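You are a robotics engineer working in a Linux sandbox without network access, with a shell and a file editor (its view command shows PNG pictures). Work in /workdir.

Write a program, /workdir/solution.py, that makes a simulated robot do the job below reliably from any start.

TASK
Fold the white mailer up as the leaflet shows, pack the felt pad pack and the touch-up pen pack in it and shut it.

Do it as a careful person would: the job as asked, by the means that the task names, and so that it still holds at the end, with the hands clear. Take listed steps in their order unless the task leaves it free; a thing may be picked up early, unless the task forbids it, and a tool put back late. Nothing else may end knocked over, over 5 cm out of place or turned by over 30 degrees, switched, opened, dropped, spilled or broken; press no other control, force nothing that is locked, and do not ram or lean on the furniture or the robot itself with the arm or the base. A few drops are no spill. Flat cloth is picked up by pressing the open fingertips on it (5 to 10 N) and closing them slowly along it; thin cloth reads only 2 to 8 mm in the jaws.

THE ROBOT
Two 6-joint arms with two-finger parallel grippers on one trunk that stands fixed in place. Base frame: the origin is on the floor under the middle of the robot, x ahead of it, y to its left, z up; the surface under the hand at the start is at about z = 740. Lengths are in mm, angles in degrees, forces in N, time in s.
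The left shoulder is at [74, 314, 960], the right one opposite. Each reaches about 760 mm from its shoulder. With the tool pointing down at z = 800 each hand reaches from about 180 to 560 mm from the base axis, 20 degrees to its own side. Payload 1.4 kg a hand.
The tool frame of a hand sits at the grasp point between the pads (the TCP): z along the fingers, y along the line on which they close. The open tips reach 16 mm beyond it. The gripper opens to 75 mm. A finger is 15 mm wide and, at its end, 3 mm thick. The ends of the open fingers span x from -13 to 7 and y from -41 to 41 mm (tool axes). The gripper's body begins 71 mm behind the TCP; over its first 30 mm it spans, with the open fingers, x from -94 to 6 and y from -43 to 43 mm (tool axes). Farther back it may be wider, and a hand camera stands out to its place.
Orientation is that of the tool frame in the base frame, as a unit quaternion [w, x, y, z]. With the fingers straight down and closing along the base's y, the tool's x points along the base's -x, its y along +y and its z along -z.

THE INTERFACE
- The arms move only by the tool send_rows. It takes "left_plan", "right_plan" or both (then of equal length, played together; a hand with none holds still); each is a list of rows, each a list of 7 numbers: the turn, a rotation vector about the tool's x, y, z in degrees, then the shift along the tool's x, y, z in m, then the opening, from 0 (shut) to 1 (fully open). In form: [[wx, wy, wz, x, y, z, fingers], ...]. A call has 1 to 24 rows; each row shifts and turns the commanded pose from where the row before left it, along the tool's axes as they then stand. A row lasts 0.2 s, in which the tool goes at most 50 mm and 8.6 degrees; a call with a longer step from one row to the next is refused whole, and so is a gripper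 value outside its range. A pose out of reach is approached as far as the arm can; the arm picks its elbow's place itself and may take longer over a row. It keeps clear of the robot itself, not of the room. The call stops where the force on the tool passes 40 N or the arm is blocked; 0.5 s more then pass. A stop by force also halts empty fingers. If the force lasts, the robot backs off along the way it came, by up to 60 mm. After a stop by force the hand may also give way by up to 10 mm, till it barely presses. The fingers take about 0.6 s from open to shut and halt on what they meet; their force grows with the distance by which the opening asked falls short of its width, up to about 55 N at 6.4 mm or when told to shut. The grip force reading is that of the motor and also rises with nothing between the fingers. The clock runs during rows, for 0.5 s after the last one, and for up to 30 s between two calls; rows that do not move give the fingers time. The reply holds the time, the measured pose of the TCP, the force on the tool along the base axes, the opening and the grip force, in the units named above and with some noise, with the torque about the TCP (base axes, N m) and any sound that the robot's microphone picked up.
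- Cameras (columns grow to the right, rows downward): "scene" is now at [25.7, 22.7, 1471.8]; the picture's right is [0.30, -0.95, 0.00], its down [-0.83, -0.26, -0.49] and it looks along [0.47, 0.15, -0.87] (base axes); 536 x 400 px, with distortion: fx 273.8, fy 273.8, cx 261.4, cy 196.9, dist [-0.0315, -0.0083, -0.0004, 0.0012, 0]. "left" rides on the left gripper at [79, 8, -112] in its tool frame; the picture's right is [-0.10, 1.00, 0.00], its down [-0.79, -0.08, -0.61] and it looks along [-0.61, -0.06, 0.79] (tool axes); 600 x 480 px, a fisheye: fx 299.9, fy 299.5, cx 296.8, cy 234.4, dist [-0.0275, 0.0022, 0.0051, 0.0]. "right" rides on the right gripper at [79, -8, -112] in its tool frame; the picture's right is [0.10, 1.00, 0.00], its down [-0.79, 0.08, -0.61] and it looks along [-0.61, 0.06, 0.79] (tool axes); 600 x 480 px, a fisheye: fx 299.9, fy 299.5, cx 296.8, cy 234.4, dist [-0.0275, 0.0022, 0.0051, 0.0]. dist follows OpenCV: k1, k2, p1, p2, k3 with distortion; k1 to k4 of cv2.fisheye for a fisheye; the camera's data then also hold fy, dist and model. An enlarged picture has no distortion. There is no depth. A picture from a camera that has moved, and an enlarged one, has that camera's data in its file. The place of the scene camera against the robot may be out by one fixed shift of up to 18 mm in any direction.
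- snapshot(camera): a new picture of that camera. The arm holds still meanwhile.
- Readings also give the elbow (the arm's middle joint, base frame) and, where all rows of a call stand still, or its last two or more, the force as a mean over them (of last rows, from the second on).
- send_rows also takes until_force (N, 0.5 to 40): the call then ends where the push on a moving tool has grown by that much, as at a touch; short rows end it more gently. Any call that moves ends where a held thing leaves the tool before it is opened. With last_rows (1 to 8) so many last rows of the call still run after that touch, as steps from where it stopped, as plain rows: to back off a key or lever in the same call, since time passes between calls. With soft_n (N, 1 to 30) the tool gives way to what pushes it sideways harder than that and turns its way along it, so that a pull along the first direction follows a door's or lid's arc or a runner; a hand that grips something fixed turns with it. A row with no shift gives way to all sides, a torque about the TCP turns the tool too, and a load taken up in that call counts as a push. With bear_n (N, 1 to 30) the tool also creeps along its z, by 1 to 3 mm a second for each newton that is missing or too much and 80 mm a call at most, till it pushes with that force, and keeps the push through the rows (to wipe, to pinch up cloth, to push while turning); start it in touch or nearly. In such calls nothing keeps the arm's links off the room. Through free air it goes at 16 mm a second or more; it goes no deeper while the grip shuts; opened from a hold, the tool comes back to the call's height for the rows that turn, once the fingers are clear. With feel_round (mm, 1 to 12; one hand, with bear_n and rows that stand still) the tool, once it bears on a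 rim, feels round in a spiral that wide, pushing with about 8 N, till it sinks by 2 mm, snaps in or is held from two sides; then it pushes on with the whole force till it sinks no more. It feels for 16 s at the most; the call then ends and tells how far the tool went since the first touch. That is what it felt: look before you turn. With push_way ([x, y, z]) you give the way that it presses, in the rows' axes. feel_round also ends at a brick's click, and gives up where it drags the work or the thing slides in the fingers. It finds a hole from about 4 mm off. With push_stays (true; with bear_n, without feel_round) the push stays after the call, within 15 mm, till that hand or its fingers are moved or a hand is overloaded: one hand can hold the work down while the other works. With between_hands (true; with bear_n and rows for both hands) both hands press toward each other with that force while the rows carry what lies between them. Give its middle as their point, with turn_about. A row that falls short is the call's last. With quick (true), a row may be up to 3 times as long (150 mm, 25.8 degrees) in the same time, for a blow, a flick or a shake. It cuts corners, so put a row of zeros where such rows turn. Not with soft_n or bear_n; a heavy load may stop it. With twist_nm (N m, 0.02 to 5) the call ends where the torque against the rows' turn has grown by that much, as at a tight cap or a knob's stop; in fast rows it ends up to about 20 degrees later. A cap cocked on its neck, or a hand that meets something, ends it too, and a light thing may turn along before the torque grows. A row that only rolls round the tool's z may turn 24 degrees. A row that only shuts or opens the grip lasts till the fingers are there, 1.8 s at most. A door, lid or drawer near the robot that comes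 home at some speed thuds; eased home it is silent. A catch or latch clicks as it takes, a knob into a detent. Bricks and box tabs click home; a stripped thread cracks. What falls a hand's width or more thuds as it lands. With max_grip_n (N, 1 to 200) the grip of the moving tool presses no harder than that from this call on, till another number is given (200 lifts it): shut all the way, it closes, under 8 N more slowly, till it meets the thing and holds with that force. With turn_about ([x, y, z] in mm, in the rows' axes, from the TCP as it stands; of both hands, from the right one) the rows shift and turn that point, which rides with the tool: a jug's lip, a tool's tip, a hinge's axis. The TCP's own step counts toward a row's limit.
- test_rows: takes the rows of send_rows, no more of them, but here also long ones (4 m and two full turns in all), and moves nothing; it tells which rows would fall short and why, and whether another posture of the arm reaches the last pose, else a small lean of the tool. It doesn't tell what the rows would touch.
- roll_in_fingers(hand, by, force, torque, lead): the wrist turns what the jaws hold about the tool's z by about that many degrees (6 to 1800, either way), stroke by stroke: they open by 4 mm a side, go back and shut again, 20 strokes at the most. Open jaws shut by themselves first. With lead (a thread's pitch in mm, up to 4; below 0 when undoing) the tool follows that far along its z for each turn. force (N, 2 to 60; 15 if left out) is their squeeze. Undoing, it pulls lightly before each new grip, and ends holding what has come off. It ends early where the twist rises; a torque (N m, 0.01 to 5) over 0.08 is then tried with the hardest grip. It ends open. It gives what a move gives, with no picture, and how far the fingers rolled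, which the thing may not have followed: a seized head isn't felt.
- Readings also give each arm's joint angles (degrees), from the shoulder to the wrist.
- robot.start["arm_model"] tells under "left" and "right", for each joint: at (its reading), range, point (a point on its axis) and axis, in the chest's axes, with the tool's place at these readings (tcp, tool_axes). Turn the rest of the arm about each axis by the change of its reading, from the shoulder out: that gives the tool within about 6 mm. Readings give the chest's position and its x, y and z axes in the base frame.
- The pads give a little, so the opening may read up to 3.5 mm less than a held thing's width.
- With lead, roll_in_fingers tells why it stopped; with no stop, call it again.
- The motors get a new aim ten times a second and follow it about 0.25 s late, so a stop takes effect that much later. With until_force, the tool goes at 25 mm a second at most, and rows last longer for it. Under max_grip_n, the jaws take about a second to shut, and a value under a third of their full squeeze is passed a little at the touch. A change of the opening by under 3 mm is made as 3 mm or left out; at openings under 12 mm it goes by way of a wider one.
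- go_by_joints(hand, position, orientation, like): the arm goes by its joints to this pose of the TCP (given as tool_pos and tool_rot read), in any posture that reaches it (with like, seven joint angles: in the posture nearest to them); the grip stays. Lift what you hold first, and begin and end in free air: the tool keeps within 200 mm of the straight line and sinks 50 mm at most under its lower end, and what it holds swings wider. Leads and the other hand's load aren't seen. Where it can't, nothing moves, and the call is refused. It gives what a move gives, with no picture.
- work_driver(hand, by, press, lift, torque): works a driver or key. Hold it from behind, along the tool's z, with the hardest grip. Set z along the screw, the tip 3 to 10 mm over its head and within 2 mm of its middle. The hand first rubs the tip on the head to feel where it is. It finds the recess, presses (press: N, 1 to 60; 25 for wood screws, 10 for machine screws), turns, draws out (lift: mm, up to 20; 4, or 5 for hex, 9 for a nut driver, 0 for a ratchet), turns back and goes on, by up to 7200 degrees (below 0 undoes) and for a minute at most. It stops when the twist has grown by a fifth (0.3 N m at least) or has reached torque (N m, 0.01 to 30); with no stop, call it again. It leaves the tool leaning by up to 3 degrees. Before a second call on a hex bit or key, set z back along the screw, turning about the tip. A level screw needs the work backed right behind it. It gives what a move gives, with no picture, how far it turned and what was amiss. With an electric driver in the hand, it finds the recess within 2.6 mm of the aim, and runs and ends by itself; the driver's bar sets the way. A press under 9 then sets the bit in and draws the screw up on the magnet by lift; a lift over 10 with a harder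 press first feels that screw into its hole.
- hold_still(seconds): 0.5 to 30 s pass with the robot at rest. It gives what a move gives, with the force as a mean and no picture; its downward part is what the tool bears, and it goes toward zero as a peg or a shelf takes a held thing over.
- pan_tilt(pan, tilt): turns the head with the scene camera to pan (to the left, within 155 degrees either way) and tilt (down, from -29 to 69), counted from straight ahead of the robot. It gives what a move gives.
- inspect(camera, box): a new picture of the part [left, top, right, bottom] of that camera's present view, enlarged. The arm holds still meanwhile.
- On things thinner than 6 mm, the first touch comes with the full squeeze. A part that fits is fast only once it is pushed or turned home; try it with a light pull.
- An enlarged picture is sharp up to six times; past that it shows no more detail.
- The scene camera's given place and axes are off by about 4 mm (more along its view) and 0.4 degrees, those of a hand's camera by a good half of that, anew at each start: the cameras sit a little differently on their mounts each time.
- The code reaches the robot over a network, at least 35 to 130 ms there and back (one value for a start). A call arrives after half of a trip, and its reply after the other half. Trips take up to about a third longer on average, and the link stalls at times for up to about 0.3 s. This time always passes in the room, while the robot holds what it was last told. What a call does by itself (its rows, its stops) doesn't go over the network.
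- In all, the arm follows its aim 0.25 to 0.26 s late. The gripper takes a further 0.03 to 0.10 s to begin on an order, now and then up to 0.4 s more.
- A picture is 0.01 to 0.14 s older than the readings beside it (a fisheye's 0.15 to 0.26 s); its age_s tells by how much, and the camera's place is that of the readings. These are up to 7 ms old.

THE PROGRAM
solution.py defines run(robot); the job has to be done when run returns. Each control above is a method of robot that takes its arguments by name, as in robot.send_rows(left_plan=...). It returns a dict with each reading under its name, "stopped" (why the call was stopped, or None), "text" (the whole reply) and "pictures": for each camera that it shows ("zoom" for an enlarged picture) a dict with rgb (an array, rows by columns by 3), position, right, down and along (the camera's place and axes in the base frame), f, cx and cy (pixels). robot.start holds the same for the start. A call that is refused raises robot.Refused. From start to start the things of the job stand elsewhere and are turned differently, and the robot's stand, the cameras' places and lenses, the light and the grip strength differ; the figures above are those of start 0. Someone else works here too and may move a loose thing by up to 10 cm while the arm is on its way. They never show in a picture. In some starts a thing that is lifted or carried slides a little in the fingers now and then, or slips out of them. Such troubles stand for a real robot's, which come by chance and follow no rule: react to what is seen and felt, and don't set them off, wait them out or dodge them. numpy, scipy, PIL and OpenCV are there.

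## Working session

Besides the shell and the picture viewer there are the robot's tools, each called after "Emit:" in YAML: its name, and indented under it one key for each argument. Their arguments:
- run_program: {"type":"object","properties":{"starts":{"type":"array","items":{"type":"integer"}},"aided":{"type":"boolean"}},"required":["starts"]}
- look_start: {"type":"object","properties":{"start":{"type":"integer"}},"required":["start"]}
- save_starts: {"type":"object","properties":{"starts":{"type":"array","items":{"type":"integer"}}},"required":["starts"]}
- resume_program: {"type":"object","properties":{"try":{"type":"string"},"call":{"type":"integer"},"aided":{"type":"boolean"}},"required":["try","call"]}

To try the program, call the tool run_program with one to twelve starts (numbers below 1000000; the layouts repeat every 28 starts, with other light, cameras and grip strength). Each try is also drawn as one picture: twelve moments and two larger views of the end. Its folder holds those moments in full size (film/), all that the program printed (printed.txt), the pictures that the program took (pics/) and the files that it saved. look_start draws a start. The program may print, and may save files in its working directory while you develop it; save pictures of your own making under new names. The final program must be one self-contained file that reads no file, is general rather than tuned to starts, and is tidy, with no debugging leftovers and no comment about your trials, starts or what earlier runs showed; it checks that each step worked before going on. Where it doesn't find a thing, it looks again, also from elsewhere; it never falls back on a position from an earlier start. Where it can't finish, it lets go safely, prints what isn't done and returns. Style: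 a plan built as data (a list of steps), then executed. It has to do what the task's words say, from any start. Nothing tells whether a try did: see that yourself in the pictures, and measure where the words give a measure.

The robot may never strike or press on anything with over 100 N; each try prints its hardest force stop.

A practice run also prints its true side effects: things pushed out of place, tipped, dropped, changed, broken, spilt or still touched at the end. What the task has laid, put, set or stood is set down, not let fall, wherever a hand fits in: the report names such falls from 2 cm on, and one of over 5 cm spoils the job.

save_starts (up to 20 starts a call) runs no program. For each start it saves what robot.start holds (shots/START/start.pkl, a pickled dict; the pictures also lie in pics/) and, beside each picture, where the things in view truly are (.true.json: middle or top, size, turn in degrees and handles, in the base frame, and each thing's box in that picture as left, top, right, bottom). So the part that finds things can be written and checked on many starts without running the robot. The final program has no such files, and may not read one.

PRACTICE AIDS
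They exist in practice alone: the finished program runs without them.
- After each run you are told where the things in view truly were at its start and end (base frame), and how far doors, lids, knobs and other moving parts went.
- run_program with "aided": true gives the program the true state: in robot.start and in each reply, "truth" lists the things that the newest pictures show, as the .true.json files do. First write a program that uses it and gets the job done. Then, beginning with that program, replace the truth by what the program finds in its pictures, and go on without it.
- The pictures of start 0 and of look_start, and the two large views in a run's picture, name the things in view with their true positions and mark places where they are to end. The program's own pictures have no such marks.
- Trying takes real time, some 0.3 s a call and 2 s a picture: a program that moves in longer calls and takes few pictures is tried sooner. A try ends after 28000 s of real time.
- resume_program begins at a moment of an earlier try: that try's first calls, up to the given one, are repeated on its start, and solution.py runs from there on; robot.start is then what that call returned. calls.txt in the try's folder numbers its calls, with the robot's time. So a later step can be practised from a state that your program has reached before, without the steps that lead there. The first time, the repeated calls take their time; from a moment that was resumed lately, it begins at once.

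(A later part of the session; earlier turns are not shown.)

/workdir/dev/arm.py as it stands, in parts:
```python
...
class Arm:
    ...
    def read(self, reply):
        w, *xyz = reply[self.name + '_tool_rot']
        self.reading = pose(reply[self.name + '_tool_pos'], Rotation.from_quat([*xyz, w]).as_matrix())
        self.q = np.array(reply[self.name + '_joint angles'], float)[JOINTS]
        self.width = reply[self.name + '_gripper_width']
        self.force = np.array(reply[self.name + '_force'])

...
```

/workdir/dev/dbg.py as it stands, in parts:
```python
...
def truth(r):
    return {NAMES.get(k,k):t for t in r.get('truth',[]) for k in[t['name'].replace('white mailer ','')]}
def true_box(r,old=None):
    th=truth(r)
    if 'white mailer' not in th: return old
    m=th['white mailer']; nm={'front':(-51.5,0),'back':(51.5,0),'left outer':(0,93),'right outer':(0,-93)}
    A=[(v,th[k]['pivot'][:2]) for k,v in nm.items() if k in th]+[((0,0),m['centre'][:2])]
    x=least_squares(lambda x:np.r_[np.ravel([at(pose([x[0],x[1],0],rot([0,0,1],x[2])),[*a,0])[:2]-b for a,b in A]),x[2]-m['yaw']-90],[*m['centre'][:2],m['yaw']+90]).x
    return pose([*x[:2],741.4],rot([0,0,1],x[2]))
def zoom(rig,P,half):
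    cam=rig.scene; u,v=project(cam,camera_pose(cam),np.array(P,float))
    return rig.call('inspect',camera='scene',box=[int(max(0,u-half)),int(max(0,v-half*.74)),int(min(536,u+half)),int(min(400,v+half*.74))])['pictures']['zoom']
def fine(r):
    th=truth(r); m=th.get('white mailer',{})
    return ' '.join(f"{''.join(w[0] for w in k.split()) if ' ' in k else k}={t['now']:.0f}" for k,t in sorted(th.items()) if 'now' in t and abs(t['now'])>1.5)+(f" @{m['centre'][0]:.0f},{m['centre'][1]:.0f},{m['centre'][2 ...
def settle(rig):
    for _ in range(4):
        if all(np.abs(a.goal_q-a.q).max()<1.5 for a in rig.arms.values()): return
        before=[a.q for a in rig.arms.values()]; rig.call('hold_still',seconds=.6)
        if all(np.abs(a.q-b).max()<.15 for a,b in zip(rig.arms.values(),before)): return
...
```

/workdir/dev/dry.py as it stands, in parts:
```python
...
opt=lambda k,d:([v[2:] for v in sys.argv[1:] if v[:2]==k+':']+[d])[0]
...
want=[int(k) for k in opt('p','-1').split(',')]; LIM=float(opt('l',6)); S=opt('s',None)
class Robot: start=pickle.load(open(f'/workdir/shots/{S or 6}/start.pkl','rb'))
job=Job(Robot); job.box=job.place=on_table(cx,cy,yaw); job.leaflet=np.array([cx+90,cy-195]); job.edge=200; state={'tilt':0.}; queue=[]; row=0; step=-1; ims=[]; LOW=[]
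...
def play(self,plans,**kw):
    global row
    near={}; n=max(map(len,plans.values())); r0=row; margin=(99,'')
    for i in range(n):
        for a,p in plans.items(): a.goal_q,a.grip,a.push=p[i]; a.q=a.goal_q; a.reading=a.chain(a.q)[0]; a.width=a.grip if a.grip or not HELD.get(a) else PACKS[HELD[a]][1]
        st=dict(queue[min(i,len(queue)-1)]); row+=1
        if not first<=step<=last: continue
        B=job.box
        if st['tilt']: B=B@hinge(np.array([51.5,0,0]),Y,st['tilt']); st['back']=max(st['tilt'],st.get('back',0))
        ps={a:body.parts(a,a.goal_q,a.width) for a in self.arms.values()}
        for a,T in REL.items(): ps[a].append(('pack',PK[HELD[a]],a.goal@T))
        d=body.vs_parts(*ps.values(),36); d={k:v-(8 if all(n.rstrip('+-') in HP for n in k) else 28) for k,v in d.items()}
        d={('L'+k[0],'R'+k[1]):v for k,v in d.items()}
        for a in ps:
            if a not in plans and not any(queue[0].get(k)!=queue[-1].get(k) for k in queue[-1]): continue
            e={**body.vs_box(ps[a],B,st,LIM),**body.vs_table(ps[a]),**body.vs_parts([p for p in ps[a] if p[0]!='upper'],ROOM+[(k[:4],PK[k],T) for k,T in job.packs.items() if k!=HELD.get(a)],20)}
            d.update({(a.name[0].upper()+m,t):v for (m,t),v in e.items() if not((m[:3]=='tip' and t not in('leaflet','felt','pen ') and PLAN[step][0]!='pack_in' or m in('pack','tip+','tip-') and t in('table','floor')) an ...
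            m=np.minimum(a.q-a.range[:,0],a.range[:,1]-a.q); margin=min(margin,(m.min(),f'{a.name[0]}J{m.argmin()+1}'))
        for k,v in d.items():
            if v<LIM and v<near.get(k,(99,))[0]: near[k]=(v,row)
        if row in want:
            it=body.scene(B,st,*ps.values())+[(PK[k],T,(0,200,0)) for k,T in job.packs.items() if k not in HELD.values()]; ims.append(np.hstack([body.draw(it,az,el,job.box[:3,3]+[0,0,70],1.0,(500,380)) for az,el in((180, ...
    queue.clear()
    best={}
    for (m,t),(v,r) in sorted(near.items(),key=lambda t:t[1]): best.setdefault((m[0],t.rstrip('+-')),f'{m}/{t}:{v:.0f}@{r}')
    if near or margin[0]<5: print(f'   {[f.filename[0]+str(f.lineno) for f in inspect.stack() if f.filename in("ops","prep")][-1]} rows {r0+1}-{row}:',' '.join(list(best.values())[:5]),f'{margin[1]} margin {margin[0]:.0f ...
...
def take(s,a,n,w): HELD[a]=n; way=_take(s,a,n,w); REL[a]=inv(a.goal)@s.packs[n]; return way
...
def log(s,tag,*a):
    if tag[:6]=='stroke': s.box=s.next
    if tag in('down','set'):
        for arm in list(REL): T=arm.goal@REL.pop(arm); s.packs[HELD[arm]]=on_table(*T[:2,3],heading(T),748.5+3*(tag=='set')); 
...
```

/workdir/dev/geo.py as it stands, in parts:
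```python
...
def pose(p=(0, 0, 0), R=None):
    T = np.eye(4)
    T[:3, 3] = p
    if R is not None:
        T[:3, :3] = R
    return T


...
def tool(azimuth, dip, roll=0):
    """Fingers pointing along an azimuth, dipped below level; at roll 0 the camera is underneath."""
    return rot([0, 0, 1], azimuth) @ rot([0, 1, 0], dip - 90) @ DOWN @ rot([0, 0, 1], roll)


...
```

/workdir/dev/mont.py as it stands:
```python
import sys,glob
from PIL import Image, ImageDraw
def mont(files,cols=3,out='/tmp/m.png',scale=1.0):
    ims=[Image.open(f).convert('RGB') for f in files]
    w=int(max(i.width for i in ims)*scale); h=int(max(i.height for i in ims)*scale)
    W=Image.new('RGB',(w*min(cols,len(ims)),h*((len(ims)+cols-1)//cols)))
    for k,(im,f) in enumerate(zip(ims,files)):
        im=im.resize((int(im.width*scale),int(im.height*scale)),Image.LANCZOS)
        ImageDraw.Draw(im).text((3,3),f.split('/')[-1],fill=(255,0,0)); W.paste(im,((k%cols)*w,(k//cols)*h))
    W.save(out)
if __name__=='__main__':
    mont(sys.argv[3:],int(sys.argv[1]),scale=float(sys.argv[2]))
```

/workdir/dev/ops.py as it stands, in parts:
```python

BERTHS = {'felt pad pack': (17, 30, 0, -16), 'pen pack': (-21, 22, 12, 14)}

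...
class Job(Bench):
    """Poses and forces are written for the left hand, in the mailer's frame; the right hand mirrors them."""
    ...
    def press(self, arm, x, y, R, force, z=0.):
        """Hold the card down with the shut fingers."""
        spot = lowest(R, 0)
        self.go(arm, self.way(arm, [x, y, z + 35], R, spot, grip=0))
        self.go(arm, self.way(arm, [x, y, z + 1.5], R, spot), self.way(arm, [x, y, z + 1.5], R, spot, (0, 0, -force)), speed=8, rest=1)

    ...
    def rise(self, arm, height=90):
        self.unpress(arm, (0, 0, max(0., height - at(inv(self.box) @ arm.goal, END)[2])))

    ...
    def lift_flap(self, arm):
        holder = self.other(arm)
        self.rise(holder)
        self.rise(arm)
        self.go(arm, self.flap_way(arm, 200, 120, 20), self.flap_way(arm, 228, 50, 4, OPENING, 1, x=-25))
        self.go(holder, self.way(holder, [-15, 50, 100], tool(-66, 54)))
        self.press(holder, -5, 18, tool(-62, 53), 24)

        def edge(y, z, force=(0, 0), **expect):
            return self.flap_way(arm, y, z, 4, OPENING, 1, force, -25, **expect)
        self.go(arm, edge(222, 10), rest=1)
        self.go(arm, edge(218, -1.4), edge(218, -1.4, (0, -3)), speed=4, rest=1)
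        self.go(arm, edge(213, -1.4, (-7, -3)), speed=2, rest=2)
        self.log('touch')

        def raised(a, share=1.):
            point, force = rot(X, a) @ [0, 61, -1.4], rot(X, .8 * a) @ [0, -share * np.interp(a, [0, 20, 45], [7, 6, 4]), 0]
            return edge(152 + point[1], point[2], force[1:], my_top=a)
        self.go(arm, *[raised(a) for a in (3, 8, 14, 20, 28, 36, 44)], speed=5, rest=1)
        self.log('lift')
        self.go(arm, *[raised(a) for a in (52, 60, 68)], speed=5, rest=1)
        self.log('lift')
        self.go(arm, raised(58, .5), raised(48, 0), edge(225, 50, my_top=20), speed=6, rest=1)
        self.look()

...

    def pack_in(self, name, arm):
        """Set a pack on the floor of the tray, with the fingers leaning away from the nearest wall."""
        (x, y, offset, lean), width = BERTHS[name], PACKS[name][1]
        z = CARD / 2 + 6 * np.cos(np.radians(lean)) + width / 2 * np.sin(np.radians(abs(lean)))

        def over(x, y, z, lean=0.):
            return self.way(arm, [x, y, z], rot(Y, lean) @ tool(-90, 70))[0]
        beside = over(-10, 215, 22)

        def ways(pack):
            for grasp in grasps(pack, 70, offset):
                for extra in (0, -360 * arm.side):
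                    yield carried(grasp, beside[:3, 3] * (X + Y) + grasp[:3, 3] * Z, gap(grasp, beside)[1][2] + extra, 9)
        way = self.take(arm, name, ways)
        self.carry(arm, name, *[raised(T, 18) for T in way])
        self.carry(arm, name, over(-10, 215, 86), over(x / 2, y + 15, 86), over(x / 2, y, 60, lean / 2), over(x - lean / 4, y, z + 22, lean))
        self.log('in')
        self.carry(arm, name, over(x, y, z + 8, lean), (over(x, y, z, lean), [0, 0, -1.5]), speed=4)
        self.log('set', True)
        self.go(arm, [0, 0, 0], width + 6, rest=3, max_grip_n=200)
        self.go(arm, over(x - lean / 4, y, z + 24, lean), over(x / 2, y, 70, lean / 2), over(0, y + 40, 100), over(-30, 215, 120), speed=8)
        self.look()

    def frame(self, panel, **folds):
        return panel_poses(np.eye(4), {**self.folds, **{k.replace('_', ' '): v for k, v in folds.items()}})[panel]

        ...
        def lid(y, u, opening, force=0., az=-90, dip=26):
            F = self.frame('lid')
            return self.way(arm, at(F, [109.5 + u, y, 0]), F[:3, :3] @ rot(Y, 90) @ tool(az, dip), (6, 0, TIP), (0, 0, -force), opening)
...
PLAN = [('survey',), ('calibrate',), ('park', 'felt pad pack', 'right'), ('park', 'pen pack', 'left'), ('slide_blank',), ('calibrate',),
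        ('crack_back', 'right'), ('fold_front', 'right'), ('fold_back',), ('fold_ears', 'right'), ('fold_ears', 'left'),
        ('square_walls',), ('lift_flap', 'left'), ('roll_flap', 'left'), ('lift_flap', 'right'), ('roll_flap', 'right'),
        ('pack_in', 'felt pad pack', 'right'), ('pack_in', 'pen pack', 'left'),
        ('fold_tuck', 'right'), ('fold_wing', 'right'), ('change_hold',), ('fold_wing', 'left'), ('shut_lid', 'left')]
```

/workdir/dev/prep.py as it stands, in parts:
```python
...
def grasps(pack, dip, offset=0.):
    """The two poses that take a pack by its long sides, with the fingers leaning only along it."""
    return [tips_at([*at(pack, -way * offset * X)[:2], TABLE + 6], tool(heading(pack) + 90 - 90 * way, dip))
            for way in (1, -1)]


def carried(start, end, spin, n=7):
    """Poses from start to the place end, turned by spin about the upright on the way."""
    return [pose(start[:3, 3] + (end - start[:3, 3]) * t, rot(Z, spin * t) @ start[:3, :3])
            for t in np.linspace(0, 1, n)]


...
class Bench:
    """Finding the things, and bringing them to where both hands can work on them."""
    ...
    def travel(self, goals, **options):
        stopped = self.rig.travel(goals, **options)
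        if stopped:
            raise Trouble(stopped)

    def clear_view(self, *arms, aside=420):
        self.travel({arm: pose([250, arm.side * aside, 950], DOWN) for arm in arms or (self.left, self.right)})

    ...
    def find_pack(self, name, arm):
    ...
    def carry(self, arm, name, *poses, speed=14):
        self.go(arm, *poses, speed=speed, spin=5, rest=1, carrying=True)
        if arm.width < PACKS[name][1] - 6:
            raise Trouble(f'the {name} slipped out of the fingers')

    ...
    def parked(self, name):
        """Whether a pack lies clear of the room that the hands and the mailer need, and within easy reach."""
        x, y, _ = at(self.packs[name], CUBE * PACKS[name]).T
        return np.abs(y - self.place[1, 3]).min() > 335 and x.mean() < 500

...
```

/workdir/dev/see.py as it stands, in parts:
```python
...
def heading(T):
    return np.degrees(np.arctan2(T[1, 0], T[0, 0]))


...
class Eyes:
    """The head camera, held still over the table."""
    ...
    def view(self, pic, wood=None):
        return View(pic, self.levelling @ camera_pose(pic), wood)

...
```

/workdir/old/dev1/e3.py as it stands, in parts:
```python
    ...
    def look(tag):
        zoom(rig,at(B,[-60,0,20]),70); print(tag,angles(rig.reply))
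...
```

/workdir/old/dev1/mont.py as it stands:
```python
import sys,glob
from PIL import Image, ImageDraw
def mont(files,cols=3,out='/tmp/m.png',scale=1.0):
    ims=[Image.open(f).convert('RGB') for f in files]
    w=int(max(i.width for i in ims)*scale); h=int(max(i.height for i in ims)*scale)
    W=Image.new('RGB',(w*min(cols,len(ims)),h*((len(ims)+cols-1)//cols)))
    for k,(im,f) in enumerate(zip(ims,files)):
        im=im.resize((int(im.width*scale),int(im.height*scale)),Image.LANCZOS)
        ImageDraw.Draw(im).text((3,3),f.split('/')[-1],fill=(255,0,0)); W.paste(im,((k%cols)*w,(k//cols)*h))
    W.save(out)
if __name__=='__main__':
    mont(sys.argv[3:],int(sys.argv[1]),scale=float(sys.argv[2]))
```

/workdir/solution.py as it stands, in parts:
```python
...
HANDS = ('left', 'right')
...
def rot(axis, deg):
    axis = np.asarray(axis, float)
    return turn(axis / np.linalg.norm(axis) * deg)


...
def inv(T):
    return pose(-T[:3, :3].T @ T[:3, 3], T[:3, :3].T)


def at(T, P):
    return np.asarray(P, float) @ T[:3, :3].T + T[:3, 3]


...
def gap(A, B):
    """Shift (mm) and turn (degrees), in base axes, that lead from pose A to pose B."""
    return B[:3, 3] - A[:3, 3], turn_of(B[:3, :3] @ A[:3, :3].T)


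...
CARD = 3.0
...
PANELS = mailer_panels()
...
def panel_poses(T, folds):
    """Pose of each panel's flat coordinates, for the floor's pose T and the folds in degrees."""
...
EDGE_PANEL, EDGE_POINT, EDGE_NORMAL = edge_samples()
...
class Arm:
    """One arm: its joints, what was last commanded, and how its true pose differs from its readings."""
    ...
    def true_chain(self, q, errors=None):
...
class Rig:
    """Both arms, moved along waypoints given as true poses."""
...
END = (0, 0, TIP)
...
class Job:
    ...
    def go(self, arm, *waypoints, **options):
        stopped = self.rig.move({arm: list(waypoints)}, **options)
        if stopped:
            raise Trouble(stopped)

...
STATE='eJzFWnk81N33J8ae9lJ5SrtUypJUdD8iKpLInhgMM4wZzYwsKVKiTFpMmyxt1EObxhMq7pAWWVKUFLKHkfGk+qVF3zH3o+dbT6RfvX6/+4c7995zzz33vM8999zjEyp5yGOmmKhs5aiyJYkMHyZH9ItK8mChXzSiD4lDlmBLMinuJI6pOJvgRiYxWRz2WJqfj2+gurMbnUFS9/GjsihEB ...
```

```bash
cd /workdir/dev; python - <<'E'
o=open('ops.py').read()
i=o.index("    def pack_in(self"); j=o.index("    def frame(self")
o=o[:i]+'''    def withdraw(self):
        """Lift both hands off the mailer and take them out of the head camera's view."""
        for arm in (self.left, self.right):
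            if at(inv(self.box) @ arm.goal, END)[1] * arm.side < 200:
                self.rise(arm, 100)
                self.go(arm, self.way(arm, [-50, 215, 120], tool(-65, 55)))
        self.clear_view()

    def pack_in(self, name, arm):
        """Set a pack on the floor of the tray, with the wrist leaning away from the lid."""
        (x, y, offset, lean, shove), width = BERTHS[name], PACKS[name][1]
        z = CARD / 2 + 6 * np.cos(np.radians(lean)) + width / 2 * np.sin(np.radians(lean))

        def over(x, y, z, lean=lean):
            return self.way(arm, [x, y, z], rot(Y, -lean) @ tool(-90, 70))[0]
        beside = over(-15, 215, 22, 0)

        def ways(pack):
            for grasp in grasps(pack, 70, offset):
                for extra in (0, -360 * arm.side):
                    yield carried(grasp, beside[:3, 3] * (X + Y) + grasp[:3, 3] * Z, gap(grasp, beside)[1][2] + extra, 9)
        self.withdraw()
        way = self.take(arm, name, ways)
        self.carry(arm, name, *[raised(T, 18) for T in way])
        self.carry(arm, name, over(-15, 215, 86, 4), over(-8, y + 10, 86, 7), over(x / 2 - 3, y, 58, lean * .7), over(x - lean / 4, y, z + 22))
        self.log('in')
        self.carry(arm, name, over(x, y, z + 8), (over(x, y, z), [0, 0, -1.5]), speed=4)
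        self.log('set', True)
        self.go(arm, [0, 0, 0], width + 6, rest=3, max_grip_n=200)
        self.go(arm, over(x - lean / 6, y, z + 24), speed=8)
        if shove:
            self.go(arm, 0, over(x + 26, y, 28, 18), over(x + 26, y, 7, 18), speed=8)
            self.go(arm, over(x + 17 - shove, y, 7, 12), speed=4, rest=2)
            self.log('shove', True)
            self.go(arm, over(x + 22 - shove, y, 12, 12), speed=5)
        self.go(arm, over(0, y, 70, 10), over(-15, y + 40, 100, 6), over(-30, 215, 120, 0), speed=10)
        self.look()

'''+o[j:]
o=o.replace("BERTHS = {'felt pad pack': (17, 30, 0, -16), 'pen pack': (-21, 22, 12, 14)}","BERTHS = {'pen pack': (0, 16, 0, 10, 27), 'felt pad pack': (17, 51, 18, 16, 0)}\nHOLD = (-5, 18, -62, 53)")
o=o.replace("('pack_in', 'felt pad pack', 'right'), ('pack_in', 'pen pack', 'left'),","('pack_in', 'pen pack', 'left'), ('pack_in', 'felt pad pack', 'right'),")
o=o.replace("""        self.go(holder, self.way(holder, [-15, 50, 100], tool(-66, 54)))
        self.press(holder, -5, 18, tool(-62, 53), 24)""","""        self.go(holder, self.way(holder, [-15, 60, 100], tool(*HOLD[2:])))
        self.press(holder, *HOLD[:2], tool(*HOLD[2:]), 24)""")
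o=o.replace("""        self.rise(arm)
        self.go(arm, self.way(arm, [-20, 170, 150], tool(-80, 45)))
""","""        self.travel({each: self.way(each, [-20, 200, 150], tool(-80, 45))[0] for each in (self.left, self.right)})
""")
open('ops.py','w').write(o)
s=open('dry.py').read()
s=s.replace("class Robot:","exec(opt('x','pass'))\nclass Robot:")
s=s.replace("    if tag in('down','set'):","    if tag=='shove': s.packs['pen pack']=pose([-27,0,0])@s.packs['pen pack']\n    if tag in('down','set'):")
open('dry.py','w').write(s)
E
python dry.py 16 18 440 20 0 l:5 | cut -c1-160;  python dry.py 16 17 430 80 0 l:3 | tr '\n' ';'; echo
cat > /tmp/h.sh <<'E'
echo "$1: $(python dry.py 12 15 440 20 0 l:12 "x:HOLD=$1" | tr ' ' '\n' | grep -E '^[LR].*/|J[0-9]|TROUBLE' | grep -vE '^L(tip|finger).*/left|^R(tip|finger).*/right|table|floor' | sed 's/@.*//' | sort -t: -k2 -n | awk -F: '!s[$1]++' | head -5 | tr '\n' ' ')"
E
printf '%s\n' "(-5,18,-62,53)" "(-5,30,-62,55)" "(-12,25,-70,53)" "(-5,30,-75,55)" "(-15,30,-55,56)" "(-15,18,-55,52)" | xargs -P2 -I{} sh /tmp/h.sh {}
```

```text
16 pack_in ['pen pack', 'left'] row 1213
   o258 rows 1214-1226: Lm5/Rm5:-8@1225 Lbody/Rbracket:-4@1226 Lcarriage-/front:4@1214 
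   o263 rows 1360-1366: Lm5/tuck:2@1365 Lcarriage-/front:5@1365 
   o265 rows 1367-1372: Lm5/tuck:2@1367 Lcarriage-/front:4@1369 
   o266 rows 1373-1376: Lm5/tuck:4@1373 
   o268 rows 1377-1385: Lm5/tuck:3@1385 
   o269 rows 1386-1396: Lfinger-/front:-2@1394 Lm5/tuck:4@1386 
   o271 rows 1397-1398: Lfinger-/front:1@1397 
17 pack_in ['felt pad pack', 'right'] row 1427
   o263 rows 1511-1517: Rtip+/pen :2@1516 Rcarriage+/right inner:4@1516 Rcarriage+/right top:5@1516 
   o265 rows 1518-1524: Rtip+/pen :1@1521 Rcarriage+/right inner:4@1518 Rcarriage+/front:4@1521 Rcarriage+/right top:5@1518 
   o266 rows 1525-1528: Rtip+/pen :3@1525 
18 fold_tuck ['right'] row 1551
   o302 rows 1563-1577: Lbody/left wing:3@1577 
   o302 rows 1578-1583: Lfinger+/left wing:-2@1579 Lfinger+/lid:-2@1579 Lfinger+/tuck:4@1579 
   o309 rows 1584-1596: Lfinger+/left wing:-2@1584 Lfinger+/lid:-2@1584 Rfinger+/tuck:3@1596 Lfinger+/tuck:4@1584 
   o310 rows 1597-1599: Rfinger+/tuck:2@1597 
   o311 rows 1600-1603: Rtip+/tuck:-4@1601 Lfinger+/left wing:-2@1600 Lfinger+/lid:-2@1600 Lfinger+/tuck:4@1600 
   o311 rows 1604-1606: Rtip+/tuck:-4@1605 Lfinger+/left wing:-2@1604 Lfinger+/lid:-2@1604 Lfinger+/tuck:4@1604 
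   o311 rows 1607-1609: Rtip+/tuck:-4@1607 Lfinger+/left wing:-2@1607 Lfinger+/lid:-2@1607 Lfinger+/tuck:4@1607 
   o311 rows 1610-1612: Rtip+/tuck:-3@1610 Lfinger+/left wing:-2@1610 Lfinger+/lid:-2@1610 Lfinger+/tuck:4@1610 
   o311 rows 1613-1615: Lfinger+/left wing:-2@1613 Lfinger+/lid:-2@1613 Lfinger+/tuck:4@1613 
   o311 rows 1616-1618: Lfinger+/left wing:-2@1616 Lfinger+/lid:-2@1616 Lfinger+/tuck:4@1617 
   o311 rows 1619-1621: Lfinger+/left wing:-2@1619 Lfinger+/lid:-2@1619 Lfinger+/tuck:4@1620 
   o311 rows 1622-1624: Lfinger+/left wing:-2@1622 Lfinger+/lid:-2@1622 Lfinger+/tuck:4@1623 
   o311 rows 1625-1627: Lfinger+/left wing:-2@1625 Lfinger+/lid:-2@1625 Lfinger+/tuck:3@1626 
   o311 rows 1628-1630: Lfinger+/left wing:-2@1628 Lfinger+/lid:-2@1628 Lfinger-/tuck:3@1629 Rfinger-/tuck:5@1629 
   o313 rows 1631-1642: Lfinger+/left wing:-2@1631 Lfinger+/lid:-2@1631 Lfinger+/tuck:3@1631 
16 pack_in ['pen pack', 'left'] row 1217;   o258 rows 1218-1230: Lbody/Rbracket:-8@1230 Lm5/Rm5:-2@1227 ;   o263 rows 1366-1372: Lm5/tuck:-1@1371 ;   o265 rows 1373-1378: Lm5/tuck:-1@1373 ;   o266 rows 1379-1382: Lm5/tuck:0@1379 ;   o268 rows 1383-1391: Lm5/tuck:0@1391 ;   o269 rows 1392-1402: Lfinger-/front:-2@1400 Lm5/tuck:2@1392 ;   o271 rows 1403-1404: Lfinger-/front:1@1403 ;17 pack_in ['felt pad pack', 'right'] row 1433;   o263 rows 1516-1522: Rtip+/pen :2@1521 ;   o265 rows 1523-1529: Rtip+/pen :1@1526 ;   o266 rows 1530-1533: Rtip+/pen :3@1530 ;
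(-5,30,-62,55): Lm5/Rm5:-2 Lbody/pen Lcarriage+/left Lcarriage-/front:5 Lm5/tuck:5 
(-5,18,-62,53): Lm5/Rm5:-9 Lbody/left Lbody/pen Lbody/Rcarriage+:3 Lcarriage-/Rbody:3 
(-12,25,-70,53): Lbody/left Lbody/pen Lcarriage+/left Lcarriage-/front:2 Rcarriage+/front:2 
(-5,30,-75,55): Lm5/tuck:-8 Rm5/tuck:-5 Lbody/left Lbody/pen Lcarriage+/left 
(-15,30,-55,56): Lm5/Rm5:-9 Lbody/pen Lcarriage+/left Lfinger-/front:0 Rfinger+/front:0 
(-15,18,-55,52): Lm5/Rm5:-6 Lfinger-/front:-3 Rfinger+/front:-3 Lbody/left Lbody/pen 
```

```bash
cd /workdir/dev; python - <<'E'
o=open('ops.py').read()
o=o.replace("(0, 16, 0, 10, 27)","(1, 16, 0, 11, 28)").replace("HOLD = (-5, 18, -62, 53)","HOLD = (-5, 24, -62, 54)")
o=o.replace("over(x + 17 - shove, y, 7, 12)","over(x + 17 - shove, y, 7, 9)").replace("over(x + 22 - shove, y, 12, 12)","over(x + 22 - shove, y, 12, 10)")
o=o.replace("""        for arm in (self.left, self.right):
            if at(inv(self.box) @ arm.goal, END)[1] * arm.side < 200:
""","""        aside = {arm: at(inv(self.box) @ arm.goal, END)[1] * arm.side for arm in (self.left, self.right)}
        for arm in sorted(aside, key=aside.get, reverse=True):
            if aside[arm] < 200:
""")
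open('ops.py','w').write(o)
s=open('dry.py').read()
s=s.replace("k[:4],PK","k[:3],PK").replace("'felt','pen '","'fel','pen'")
open('dry.py','w').write(s)
d=open('dbg.py').read()
d=d[:d.index("def zoom(")]+d[d.index("def fine("):d.index("def settle(")]
open('dbg.py','w').write(d)
E
cat > aided.py <<'E'


DATA=[]
def _record(self,view,tag):
    r=self.rig.reply; th=truth(r); self.true_folds.update({k:t['now'] for k,t in th.items() if 'now' in t}); self.true=true_box(r,self.true)
    DATA.append(dict(call=self.rig.calls,step=self.step,tag=tag,folds=dict(self.true_folds),seen=[k for k in th if k in PANELS],box=self.gauge@self.true,prior=(self.box,dict(self.folds)),levelling=self.eyes.levelling,wood=self.eyes.whole.wood,
        arms={n:(a.true_chain(a.q),a.width) for n,a in self.rig.arms.items()},packs={k:(t['centre'],t['yaw'],t.get('tilt')) for k,t in th.items() if k[-4:]=='pack'},gauge=self.gauge))
    pickle.dump(DATA,open('data.pkl','wb'))
def _zoom(self,tag):
    poses=panel_poses(self.box,{**self.folds,**self.true_folds}); view=self.eyes.zoom(np.concatenate([at(poses[n],EDGE_POINT[EDGE_PANEL==k]) for k,n in enumerate(PANELS)])); _record(self,view,tag); return view
def _log(self,tag,pic=False):
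    if pic and PICS: _zoom(self,tag)
    o=' '.join(f"{a.name[0]}{at(inv(self.box)@a.now,END).round().astype(int)}w{a.width:.0f}" for a in self.rig.moved if at(a.now,END)[2]<920)
    line=f"  {self.rig.calls} {tag}: {news(self)} | {o}"; LOG.append(line); open('log.txt','w').write('\n'.join(LOG))
    if VERBOSE: print(line)
LOG=[]
def news(self):
    now=fine(self.rig.reply).split(); seen=SEEN.copy(); SEEN.update({re.match('[a-z]+=|.',w).group():w for w in now})
    return ' '.join(w for w in now if w not in seen.values())
SEEN={}
_play=Rig.play
def _played(self,plans,**k):
    self.moved=list(plans); return _play(self,plans,**k)
Rig.play=_played
def brief(f): return ' '.join(f"{''.join(w[0] for w in k.split()) if ' ' in k else k}={v:.0f}" for k,v in f.items() if abs(v)>1.5)
def _look(self):
    _zoom(self,'look'); self.folds.update(self.true_folds); self.box=self.gauge@self.true
    LOG.append(f'  look {self.box[:2,3]} {heading(self.box):.1f} {brief(self.folds)}')
Job.log,Job.look=_log,_look
_find=Bench.find_blank
def _found(self,level=False):
    _find(self,level); self.true=true_box(self.rig.reply); old=getattr(self,'gauge',None); self.gauge=self.box@inv(self.true)
    LOG.append(f'  blank {self.box[:2,3]} {heading(self.box):.1f} off {gap(self.true,self.box)[0]} {gap(self.true,self.box)[1][2]:.1f}')
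Bench.find_blank=_found
_sight=Bench.sight
def _sighted(self,a,**k):
    self.rig.settle(); N=a.now; ok=_sight(self,a,**k); LOG.append(f'  sight {a.name} {ok} {gap(N,a.now)[0]} {gap(N,a.now)[1]}'); return ok
Bench.sight=_sighted
_call=Rig.call
def _counted(self,c,**k):
    self.calls+=1; r=_call(self,c,**k)
    extra={k for k in set(r)-KNOWN if not any(w in k for w in('joints allow','mean force','times; it'))}
    if extra or r.get('stopped'): LOG.append(f"    {self.calls} {({k:str(r[k])[:80] for k in extra})} {r.get('stopped')}")
    return r
KNOWN={h+k for h in HANDS for k in('_tool_pos','_tool_rot','_force','_moment','_gripper_width','_grasp_force','_joint angles','_elbow')}|{'time','text','stopped','pictures','truth','chest position','chest axes','head pan, tilt'}
Rig.call=_counted; Rig.calls=0; Rig.moved=[]
def dump(job):
    e=job.eyes
    return {'arms':{n:a.__dict__ for n,a in job.rig.arms.items()},'job':{k:v for k,v in job.__dict__.items() if k not in('rig','left','right','eyes')},
            'eyes':e and ({k:v for k,v in e.whole.pic.items() if k!='rgb'},e.levelling,e.whole.wood),'calls':job.rig.calls}
def restore(robot,st):
    job=Job.__new__(Job); rig=job.rig=Rig.__new__(Rig); rig.robot=robot; rig.reply=robot.start; rig.arms={}; rig.heard=set(); rig.moved=[]
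    for n,d in st['arms'].items(): rig.arms[n]=Arm.__new__(Arm); rig.arms[n].__dict__.update(d)
    job.left=rig.left=rig.arms['left']; job.right=rig.right=rig.arms['right']; job.__dict__.update(st['job']); rig.calls=st['calls']
    e=job.eyes=Eyes.__new__(Eyes); pic,e.levelling,wood=st['eyes']; e.rig=rig; e.whole=e.view({**pic,'rgb':np.full((400,536,3),200,'u1')},wood)
    return job
def run(robot):
    if STATE: job=restore(robot,pickle.loads(zlib.decompress(base64.b64decode(STATE))))
    else: job=Job(robot); job.true_folds={}
    try:
        for k,(name,*args) in list(enumerate(PLAN))[FIRST:LAST]:
            pickle.dump(dump(job),open(f'state{k}.pkl','wb')); LOG.append(f'== {k} {name} {args} call {job.rig.calls}'); job.step=k
            if name=='park':
                job.find_pack(args[0],job.rig.arms[args[1]]); LOG.append(f'  pack {job.packs[args[0]][:2,3]}')
                if job.parked(args[0]): continue
            getattr(job,name)(*[job.rig.arms.get(a,a) for a in args])
            if name=='survey': LOG.append(f'  edge {job.edge} leaflet {job.leaflet} place {job.place[:2,3]}')
        pickle.dump(dump(job),open(f'state{k+1}.pkl','wb'))
    except Trouble as e: print('TROUBLE',k,name,e); LOG.append(f'TROUBLE {e}'); job.log('end',True)
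    finally: open('log.txt','w').write('\n'.join(LOG))
    print('end call',job.rig.calls,brief(job.folds))
E
cat > mk.py <<'E'
"""mk.py [run number] [first step] [last step] [state]: build the aided practice program"""
import sys,glob,base64,zlib,pickle
a=sys.argv[1:]; run=a[0] if a else '-'; first=int(a[1]) if len(a)>1 else 0; last=int(a[2]) if len(a)>2 else 99
st=''
if run!='-':
    f=glob.glob(f'/workdir/runs/{int(run):03d}_*/state{a[3] if len(a)>3 else first}.pkl')[0]; raw=open(f,'rb').read(); st=base64.b64encode(zlib.compress(raw)).decode(); print(f.split('/')[-2],'call',pickle.loads(raw)['calls'])
s=''.join(open(f'/workdir/dev/{n}.py').read() for n in('geo','arm','flat','see','dbg','prep','ops','aided'))+f'STATE={st!r}; FIRST={first}; LAST={last}; VERBOSE=False; PICS=True\n'
open('/workdir/solution.py','w').write(s); compile(s,'s','exec')
E
python dry.py 12 16 440 20 0 l:5 | grep -E 'pen|TROU|o25|o26|o27' | cut -c1-150; python mk.py
```

```text
16 pack_in ['pen pack', 'left'] row 1213
   o259 rows 1228-1240: Lcarriage-/front:4@1228 
   o264 rows 1360-1366: Lm5/tuck:4@1365 Lcarriage-/front:5@1365 
   o266 rows 1367-1372: Lcarriage-/front:3@1369 Lm5/tuck:4@1367 
   o269 rows 1377-1385: Lm5/tuck:2@1385 
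   o270 rows 1386-1396: Lfinger-/front:1@1394 Lm5/tuck:3@1386 
   o272 rows 1397-1398: Lfinger-/front:4@1397 
```

Emit:
run_program:
  starts: [5,10]
  aided: true

```text
start 5: the program ran to its end; ended at 199 s after 141 calls; force stops 0; side effects: none; picture: runs/056_start5/film.png
truly, at the start (base frame, mm): white mailer middle [447.0, 50.0, 741.0], turned 22.0 degrees; felt pad pack middle [486.0, -395.0, 748.0], turned 175.0 degrees; white mailer inside top [445.0, 53.0, 743.0], turned 22.0 degrees; touch-up pen pack middle [675.0, 276.0, 748.0], turned 46.0 degrees; white mailer tuck flap middle [359.0, 267.0, 741.0], turned to -0.0 degrees (shut 90.0, open 0.0); white mailer lid middle [387.0, 198.0, 741.0], turned to -0.0 degrees (shut 90.0, open 0.0); white mailer left lid wing middle [292.0, 159.0, 741.0], turned to 0.0 degrees (shut 90.0, open 0.0); white mailer right lid wing middle [483.0, 236.0, 741.0], turned to 0.0 degrees (shut 90.0, open 0.0); mailer leaflet middle [674.0, -411.0, 873.0], turned -91.0 degrees
truly, at the end (base frame, mm): white mailer middle [451.0, 2.0, 741.0], turned -86.0 degrees; felt pad pack middle [486.0, -395.0, 748.0], turned 175.0 degrees; white mailer inside top [455.0, 2.0, 743.0], turned -86.0 degrees; touch-up pen pack middle [421.0, 410.0, 748.0], turned 46.0 degrees; white mailer left outer wall middle [443.0, 124.0, 741.0], turned to -0.0 degrees (shut 90.0, open 0.0); white mailer right outer wall middle [459.0, -120.0, 742.0], turned to 0.0 degrees (shut 90.0, open 0.0); white mailer left wall top middle [440.0, 157.0, 742.0], turned to 0.0 degrees (shut 90.0, open 0.0); white mailer right wall top middle [461.0, -152.0, 742.0], turned to 0.0 degrees (shut 90.0, open 0.0); white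 mailer left back ear middle [522.0, 119.0, 742.0], turned to 0.1 degrees (shut 90.0, open 0.0); white mailer right front ear middle [379.0, -115.0, 742.0], turned to 0.0 degrees (shut 90.0, open 0.0); white mailer left inner wall middle [438.0, 188.0, 742.0], turned to 0.0 degrees (shut 90.0, open 0.0); white mailer right inner wall middle [463.0, -184.0, 742.0], turned to 0.0 degrees (shut 90.0, open 0.0); white mailer left front ear middle [364.0, 109.0, 742.0], turned to 0.0 degrees (shut 90.0, open 0.0); white mailer right back ear middle [537.0, -105.0, 742.0], turned to 0.1 degrees (shut 90.0, open 0.0); white mailer front wall middle [371.0, -3.0, 742.0], turned to 0.0 degrees (shut 90.0, open 0.0); white mailer back wall middle [531.0, 7.0, 742.0], turned to 0.0 degrees (shut 90.0, open 0.0)
truly, parts that move: white mailer tuck flap turns from 90 (shut) to 0 (open) degrees: -0 at the start, -0 to -0 on the way, 0 at the end; white mailer lid turns from 90 (shut) to 0 (open) degrees: -0 at the start, -0 to -0 on the way, 0 at the end; white mailer left lid wing turns from 90 (shut) to 0 (open) degrees: 0 at the start, 0 to 0.1 on the way, 0.1 at the end; white mailer right lid wing turns from 90 (shut) to 0 (open) degrees: 0 at the start, 0 to 0.1 on the way, 0.1 at the end; white mailer back wall turns from 90 (shut) to 0 (open) degrees: -0 at the start, -0 to -0 on the way, 0 at the end; white mailer left back ear turns from 90 (shut) to 0 (open) degrees: 0 at the start, 0 to 0.2 on the way, 0.1 at the end; white mailer right back ear turns from 90 (shut) to 0 (open) degrees: 0 at the start, 0 to 0.1 on the way, 0.1 at the end; white mailer left front ear turns from 90 (shut) to 0 (open) degrees: -0 at the start, -0 to -0 on the way, 0 at the end
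TROUBLE 4 slide_blank the mailer does not follow the fingers
end call 141

start 10: the program ran to its end; ended at 169 s after 137 calls; force stops 0; side effects: none; picture: runs/056_start10/film.png
truly, at the start (base frame, mm): white mailer middle [428.0, 120.0, 741.0], turned 158.0 degrees; felt pad pack middle [365.0, -318.0, 748.0], turned -48.0 degrees; white mailer inside top [426.0, 116.0, 743.0], turned 158.0 degrees; touch-up pen pack middle [378.0, 398.0, 748.0], turned 151.0 degrees; white mailer tuck flap middle [339.0, -97.0, 741.0], turned to -0.0 degrees (shut 90.0, open 0.0); white mailer lid middle [367.0, -27.0, 741.0], turned to -0.0 degrees (shut 90.0, open 0.0); white mailer right lid wing middle [272.0, 12.0, 741.0], turned to 0.0 degrees (shut 90.0, open 0.0); white mailer left lid wing middle [462.0, -67.0, 741.0], turned to 0.0 degrees (shut 90.0, open 0.0); white mailer right front ear middle [354.0, 236.0, 741.0], turned to -0.0 degrees (shut 90.0, open 0.0); white mailer back wall middle [397.0, 46.0, 741.0], turned to -0.0 degrees (shut 90.0, open 0.0); white mailer right outer wall middle [315.0, 167.0, 741.0], turned to -0.0 degrees (shut 90.0, open 0.0); white mailer right wall top middle [285.0, 179.0, 741.0], turned to -0.0 degrees (shut 90.0, open 0.0); white mailer right inner wall middle [256.0, 191.0, 741.0], turned to -0.0 degrees (shut 90.0, open 0.0); white mailer right back ear middle [294.0, 90.0, 741.0], turned to 0.0 degrees (shut 90.0, open 0.0); white mailer front wall middle [458.0, 194.0, 741.0], turned to 0.0 degrees (shut 90.0, open 0.0); white mailer left back ear middle [502.0, 4.0, 741.0], turned to 0.0 degrees (shut 90.0, open 0.0)
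truly, at the end (base frame, mm): white mailer middle [455.0, 89.0, 742.0], turned -92.0 degrees; felt pad pack middle [365.0, -318.0, 748.0], turned -48.0 degrees; white mailer inside top [459.0, 89.0, 743.0], turned -92.0 degrees; touch-up pen pack middle [426.0, 481.0, 748.0], turned 150.0 degrees; white mailer right outer wall middle [451.0, -34.0, 741.0], turned to -0.0 degrees (shut 90.0, open 0.0); white mailer left outer wall middle [459.0, 211.0, 742.0], turned to 0.0 degrees (shut 90.0, open 0.0); white mailer right wall top middle [450.0, -66.0, 741.0], turned to 0.0 degrees (shut 90.0, open 0.0); white mailer left wall top middle [460.0, 244.0, 742.0], turned to -0.0 degrees (shut 90.0, open 0.0); white mailer right back ear middle [530.0, -26.0, 742.0], turned to 0.0 degrees (shut 90.0, open 0.0); white mailer left front ear middle [380.0, 204.0, 742.0], turned to 0.0 degrees (shut 90.0, open 0.0); white mailer right inner wall middle [449.0, -97.0, 742.0], turned to 0.0 degrees (shut 90.0, open 0.0); white mailer right front ear middle [372.0, -21.0, 742.0], turned to 0.0 degrees (shut 90.0, open 0.0); white mailer left back ear middle [538.0, 198.0, 742.0], turned to 0.1 degrees (shut 90.0, open 0.0); white mailer left inner wall middle [461.0, 275.0, 742.0], turned to 0.0 degrees (shut 90.0, open 0.0); white mailer front wall middle [375.0, 91.0, 742.0], turned to 0.0 degrees (shut 90.0, open 0.0); white mailer back wall middle [536.0, 86.0, 742.0], turned to 0.0 degrees (shut 90.0, open 0.0)
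truly, parts that move: white mailer tuck flap turns from 90 (shut) to 0 (open) degrees: -0 at the start, -0 to -0 on the way, 0 at the end; white mailer lid turns from 90 (shut) to 0 (open) degrees: -0 at the start, -0 to -0 on the way, 0 at the end; white mailer right lid wing turns from 90 (shut) to 0 (open) degrees: 0 at the start, 0 to 0.1 on the way, 0.1 at the end; white mailer left lid wing turns from 90 (shut) to 0 (open) degrees: 0 at the start, 0 to 0.1 on the way, 0.1 at the end; white mailer right front ear turns from 90 (shut) to 0 (open) degrees: -0 at the start, -0 to -0 on the way, 0 at the end; white mailer back wall turns from 90 (shut) to 0 (open) degrees: -0 at the start, -0 to -0 on the way, 0 at the end; white mailer right outer wall turns from 90 (shut) to 0 (open) degrees: -0 at the start, -0 to -0 on the way, -0 at the end; white mailer right wall top turns from 90 (shut) to 0 (open) degrees: -0 at the start, -0 to -0 on the way, 0 at the end
TROUBLE 4 slide_blank the mailer does not follow the fingers
end call 137
```

```bash
cd /workdir/runs; for s in 5 10; do grep -v 'sight.*True' 056_start$s/log.txt | cut -c1-130 | head -42; done; grep sight 056_start5/log.txt | head -14
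```

```text
== 0 survey [] call 0
    3 {'taken': ''} None
    4 {'taken': ''} None
  blank [441.8  62.9] 111.8 off [-5.3 12.8  0. ] -0.1
    6 {'taken': ''} None
  edge 302.0 leaflet [ 586. -191.] place [440.  20.]
== 1 calibrate [] call 6
    10 {'taken': ''} None
    11 {'taken': ''} None
    14 {'taken': ''} None
    15 {'taken': ''} None
    18 {'taken': ''} None
    19 {'taken': ''} None
    22 {'taken': ''} None
    23 {'taken': ''} None
    26 {'taken': ''} None
    27 {'taken': ''} None
    29 {'taken': ''} None
  blank [441.9  63. ] 111.8 off [-5.2 12.9  0. ] -0.1
== 2 park ['felt pad pack', 'right'] call 30
    31 {'taken': ''} None
  pack [ 484.3 -382. ]
== 3 park ['pen pack', 'left'] call 31
    32 {'taken': ''} None
  pack [671.5 288.4]
    33 {'taken': ''} None
    39 {'taken': ''} None
    42 {'taken': ''} None
  42 seen [0.9 1.6 0. ]: @447,50,741 y112 t0 | l[ 159 -222   76]w75
  44 gripped:  | l[ 159 -223    4]w27
  46 down:  | l[ 344 -112    5]w27
    50 {'taken': ''} None
== 4 slide_blank [] call 50
    51 {'taken': ''} None
  blank [441.9  62.9] 111.8 off [-5.2 12.8  0. ] -0.1
    55 {'taken': ''} None
    56 {'taken': ''} None
  58 stroke [441.9  62.9 111.8  16. ]: @475,5,741 y86 | l[ 19 -64   3]w0 r[-83  91   5]w0
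    60 {'taken': ''} None
  blank [470.1  17.6] 85.8 off [-5.1 13.3  0. ] -0.2
    64 {'taken': ''} None
    65 {'taken': ''} None
== 0 survey [] call 0
    3 {'taken': ''} None
    4 {'taken': ''} None
  blank [417.4 124.6] -112.6 off [-10.7   4.3   0. ] -0.2
    6 {'taken': ''} None
  edge 198.0 leaflet [ 544. -107.] place [440.  88.]
== 1 calibrate [] call 6
    10 {'taken': ''} None
    11 {'taken': ''} None
    14 {'taken': ''} None
    15 {'taken': ''} None
    18 {'taken': ''} None
    19 {'taken': ''} None
    22 {'taken': ''} None
    23 {'taken': ''} None
    26 {'taken': ''} None
    27 {'taken': ''} None
    30 {'taken': ''} None
  blank [417.2 124.5] -112.6 off [-10.7   4.2   0. ] -0.1
== 2 park ['felt pad pack', 'right'] call 31
    32 {'taken': ''} None
  pack [ 355.3 -311.4]
== 3 park ['pen pack', 'left'] call 32
    33 {'taken': ''} None
  pack [371.  403.3]
    34 {'taken': ''} None
    37 {'taken': ''} None
  37 seen [ 0.2 -3.   0. ]: @428,120,741 y248 t0 | l[-239 -149   74]w75
  39 gripped:  | l[-236 -148    4]w27
  41 down:  | l[-333 -135    4]w27
    45 {'taken': ''} None
== 4 slide_blank [] call 45
    46 {'taken': ''} None
  blank [417.2 124.5] -112.6 off [-10.7   4.2   0. ] -0.1
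    51 {'taken': ''} None
    52 {'taken': ''} None
  54 stroke [ 417.2  124.5 -112.6   20. ]: @467,162,741 y-86 | l[-62 -88   5]w0 r[37 63  3]w0
    56 {'taken': ''} None
  blank [456.7 166.7] -85.3 off [-10.4   3.9   0. ] -0.2
    60 {'taken': ''} None
    61 {'taken': ''} None
  63 stroke [456.7 166.7 -85.3  19. ]: @467,173,742 y-52 | l[-62 -78   5]w0 r[94 11  2]w0
  sight left True [12.1  5.2 12.9] [-0.4 -5.2  1.5]
  sight right True [ 7.8 25.6 13.9] [ 2.3 -3.5 -0.7]
  sight left True [-2.3 -0.   1.4] [ 0.3 -0.1 -0.3]
  sight right True [0.5 0.3 0.7] [-0.3 -0.5 -0.4]
  sight left True [ 0.4  0.5 -0.7] [ 0.1  0.3 -0.2]
  sight right True [ 0.2 -0.6  0.4] [ 0.2 -0.1  0.2]
  sight left True [ 2.2  0.  -0.4] [ 0.  -0.1  0.1]
  sight right True [ 1.2 -0.3 -2.3] [-0.2  0.2  0. ]
  sight left True [-1.1 -0.9 -0.7] [ 0.1  0.1 -0.1]
  sight right True [-0.6  0.3 -0.7] [-0.2 -0.2 -0. ]
  sight left True [1.1 1.3 0.1] [ 0.  -0.   0.1]
  sight right True [ 1.9 -0.2  0.8] [ 0.3 -0.3  0.1]
  sight left True [-0.1  0.  -0.4] [-0.  -0.  -0.1]
  sight right True [-0.3  0.9  0.7] [ 0.1 -0.1  0. ]
```

```bash
cd /workdir/runs; sed -i "s/'times; it'))/'times; it','taken'))/" ../dev/aided.py; for s in 5 10; do grep -E 'stroke|blank ' 056_start$s/log.txt | grep stroke | cut -c1-130 ; done; cd ../dev; python mont.py 3 0.8 ../runs/056_start5/pics/006_scene.png ../runs/056_start10/pics/006_scene.png $(ls ../runs/056_start10/pics/*zoom.png | sed -n 4p)
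```

```text
  58 stroke [441.9  62.9 111.8  16. ]: @475,5,741 y86 | l[ 19 -64   3]w0 r[-83  91   5]w0
  67 stroke [470.1  17.6  85.8  16. ]: @494,-15,742 y64 | l[ 78 -26   3]w0 r[-82  63   5]w0
  76 stroke [489.3  -1.7  63.2  21. ]: @468,-18,742 y32 | l[101  36   3]w0 r[-90  54   4]w0
  85 stroke [462.6  -4.3  31.5   8. ]: @462,-11,741 y18 | l[70 89  4]w0 r[-62 -41   5]w0
  94 stroke [457.4   3.3  17.4   5. ]: @458,-4,741 y11 | l[ 40 101   4]w0 r[-36 -69   6]w0
  103 stroke [453.3   9.7  10.9   4. ]: @455,-1,741 y8 | l[26 99  5]w0 r[-19 -82   6]w0
  112 stroke [450.2  12.8   7.5   3. ]: @453,1,741 y6 | l[22 98  5]w0 r[-10 -87   6]w0
  121 stroke [447.7  14.    5.6   3. ]: @452,1,741 y5 | l[19 98  5]w0 r[ -3 -88   5]w0
  130 stroke [446.9  14.6   4.7   2. ]: @451,2,741 y4 | l[18 97  5]w0 r[ -3 -89   6]w0
  139 stroke [446.2  15.1   4.    2. ]:  | l[18 97  5]w0 r[  1 -90   6]w0
  54 stroke [ 417.2  124.5 -112.6   20. ]: @467,162,741 y-86 | l[-62 -88   5]w0 r[37 63  3]w0
  63 stroke [456.7 166.7 -85.3  19. ]: @467,173,742 y-52 | l[-62 -78   5]w0 r[94 11  2]w0
  72 stroke [456.6 176.7 -51.6  12. ]: @465,107,741 y-15 | l[-21 -33   5]w0 r[151 -80   2]w0
  81 stroke [455.2 109.7 -13.8   4. ]: @459,96,741 y-7 | l[-24  71   5]w0 r[  32 -104    4]w0
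  90 stroke [449.   99.8  -7.1   3. ]: @457,94,741 y-5 | l[-7 83  5]w0 r[ 20 -97   4]w0
  99 stroke [446.7  97.4  -4.8   2. ]: @456,92,741 y-4 | l[ 2 87  5]w0 r[ 18 -98   4]w0
  108 stroke [445.5  95.8  -3.7   2. ]: @456,91,741 y-3 | l[ 5 88  5]w0 r[ 16 -96   4]w0
  117 stroke [444.8  95.   -3.    2. ]: @455,90,741 y-2 | l[ 8 89  5]w0 r[ 15 -96   4]w0
  126 stroke [444.6  94.3  -2.6   2. ]:  | l[10 90  5]w0 r[ 15 -96   4]w0
  135 stroke [444.6  94.1  -2.6   2. ]: @455,89,741 | l[10 89  5]w0 r[ 15 -97   4]w0Traceback (most recent call last):
  File "/workdir/dev/mont.py", line 12, in <module>
    mont(sys.argv[3:],int(sys.argv[1]),scale=float(sys.argv[2]))
    ~~~~^^^^^^^^^^^^^^^^^^^^^^^^^^^^^^^^^^^^^^^^^^^^^^^^^^^^^^^^
  File "/workdir/dev/mont.py", line 4, in mont
    ims=[Image.open(f).convert('RGB') for f in files]
         ~~~~~~~~~~^^^
    fp = builtins.open(filename, "rb")
FileNotFoundError: [Errno 2] No such file or directory: '../runs/056_start10/pics/006_scene.png'
```

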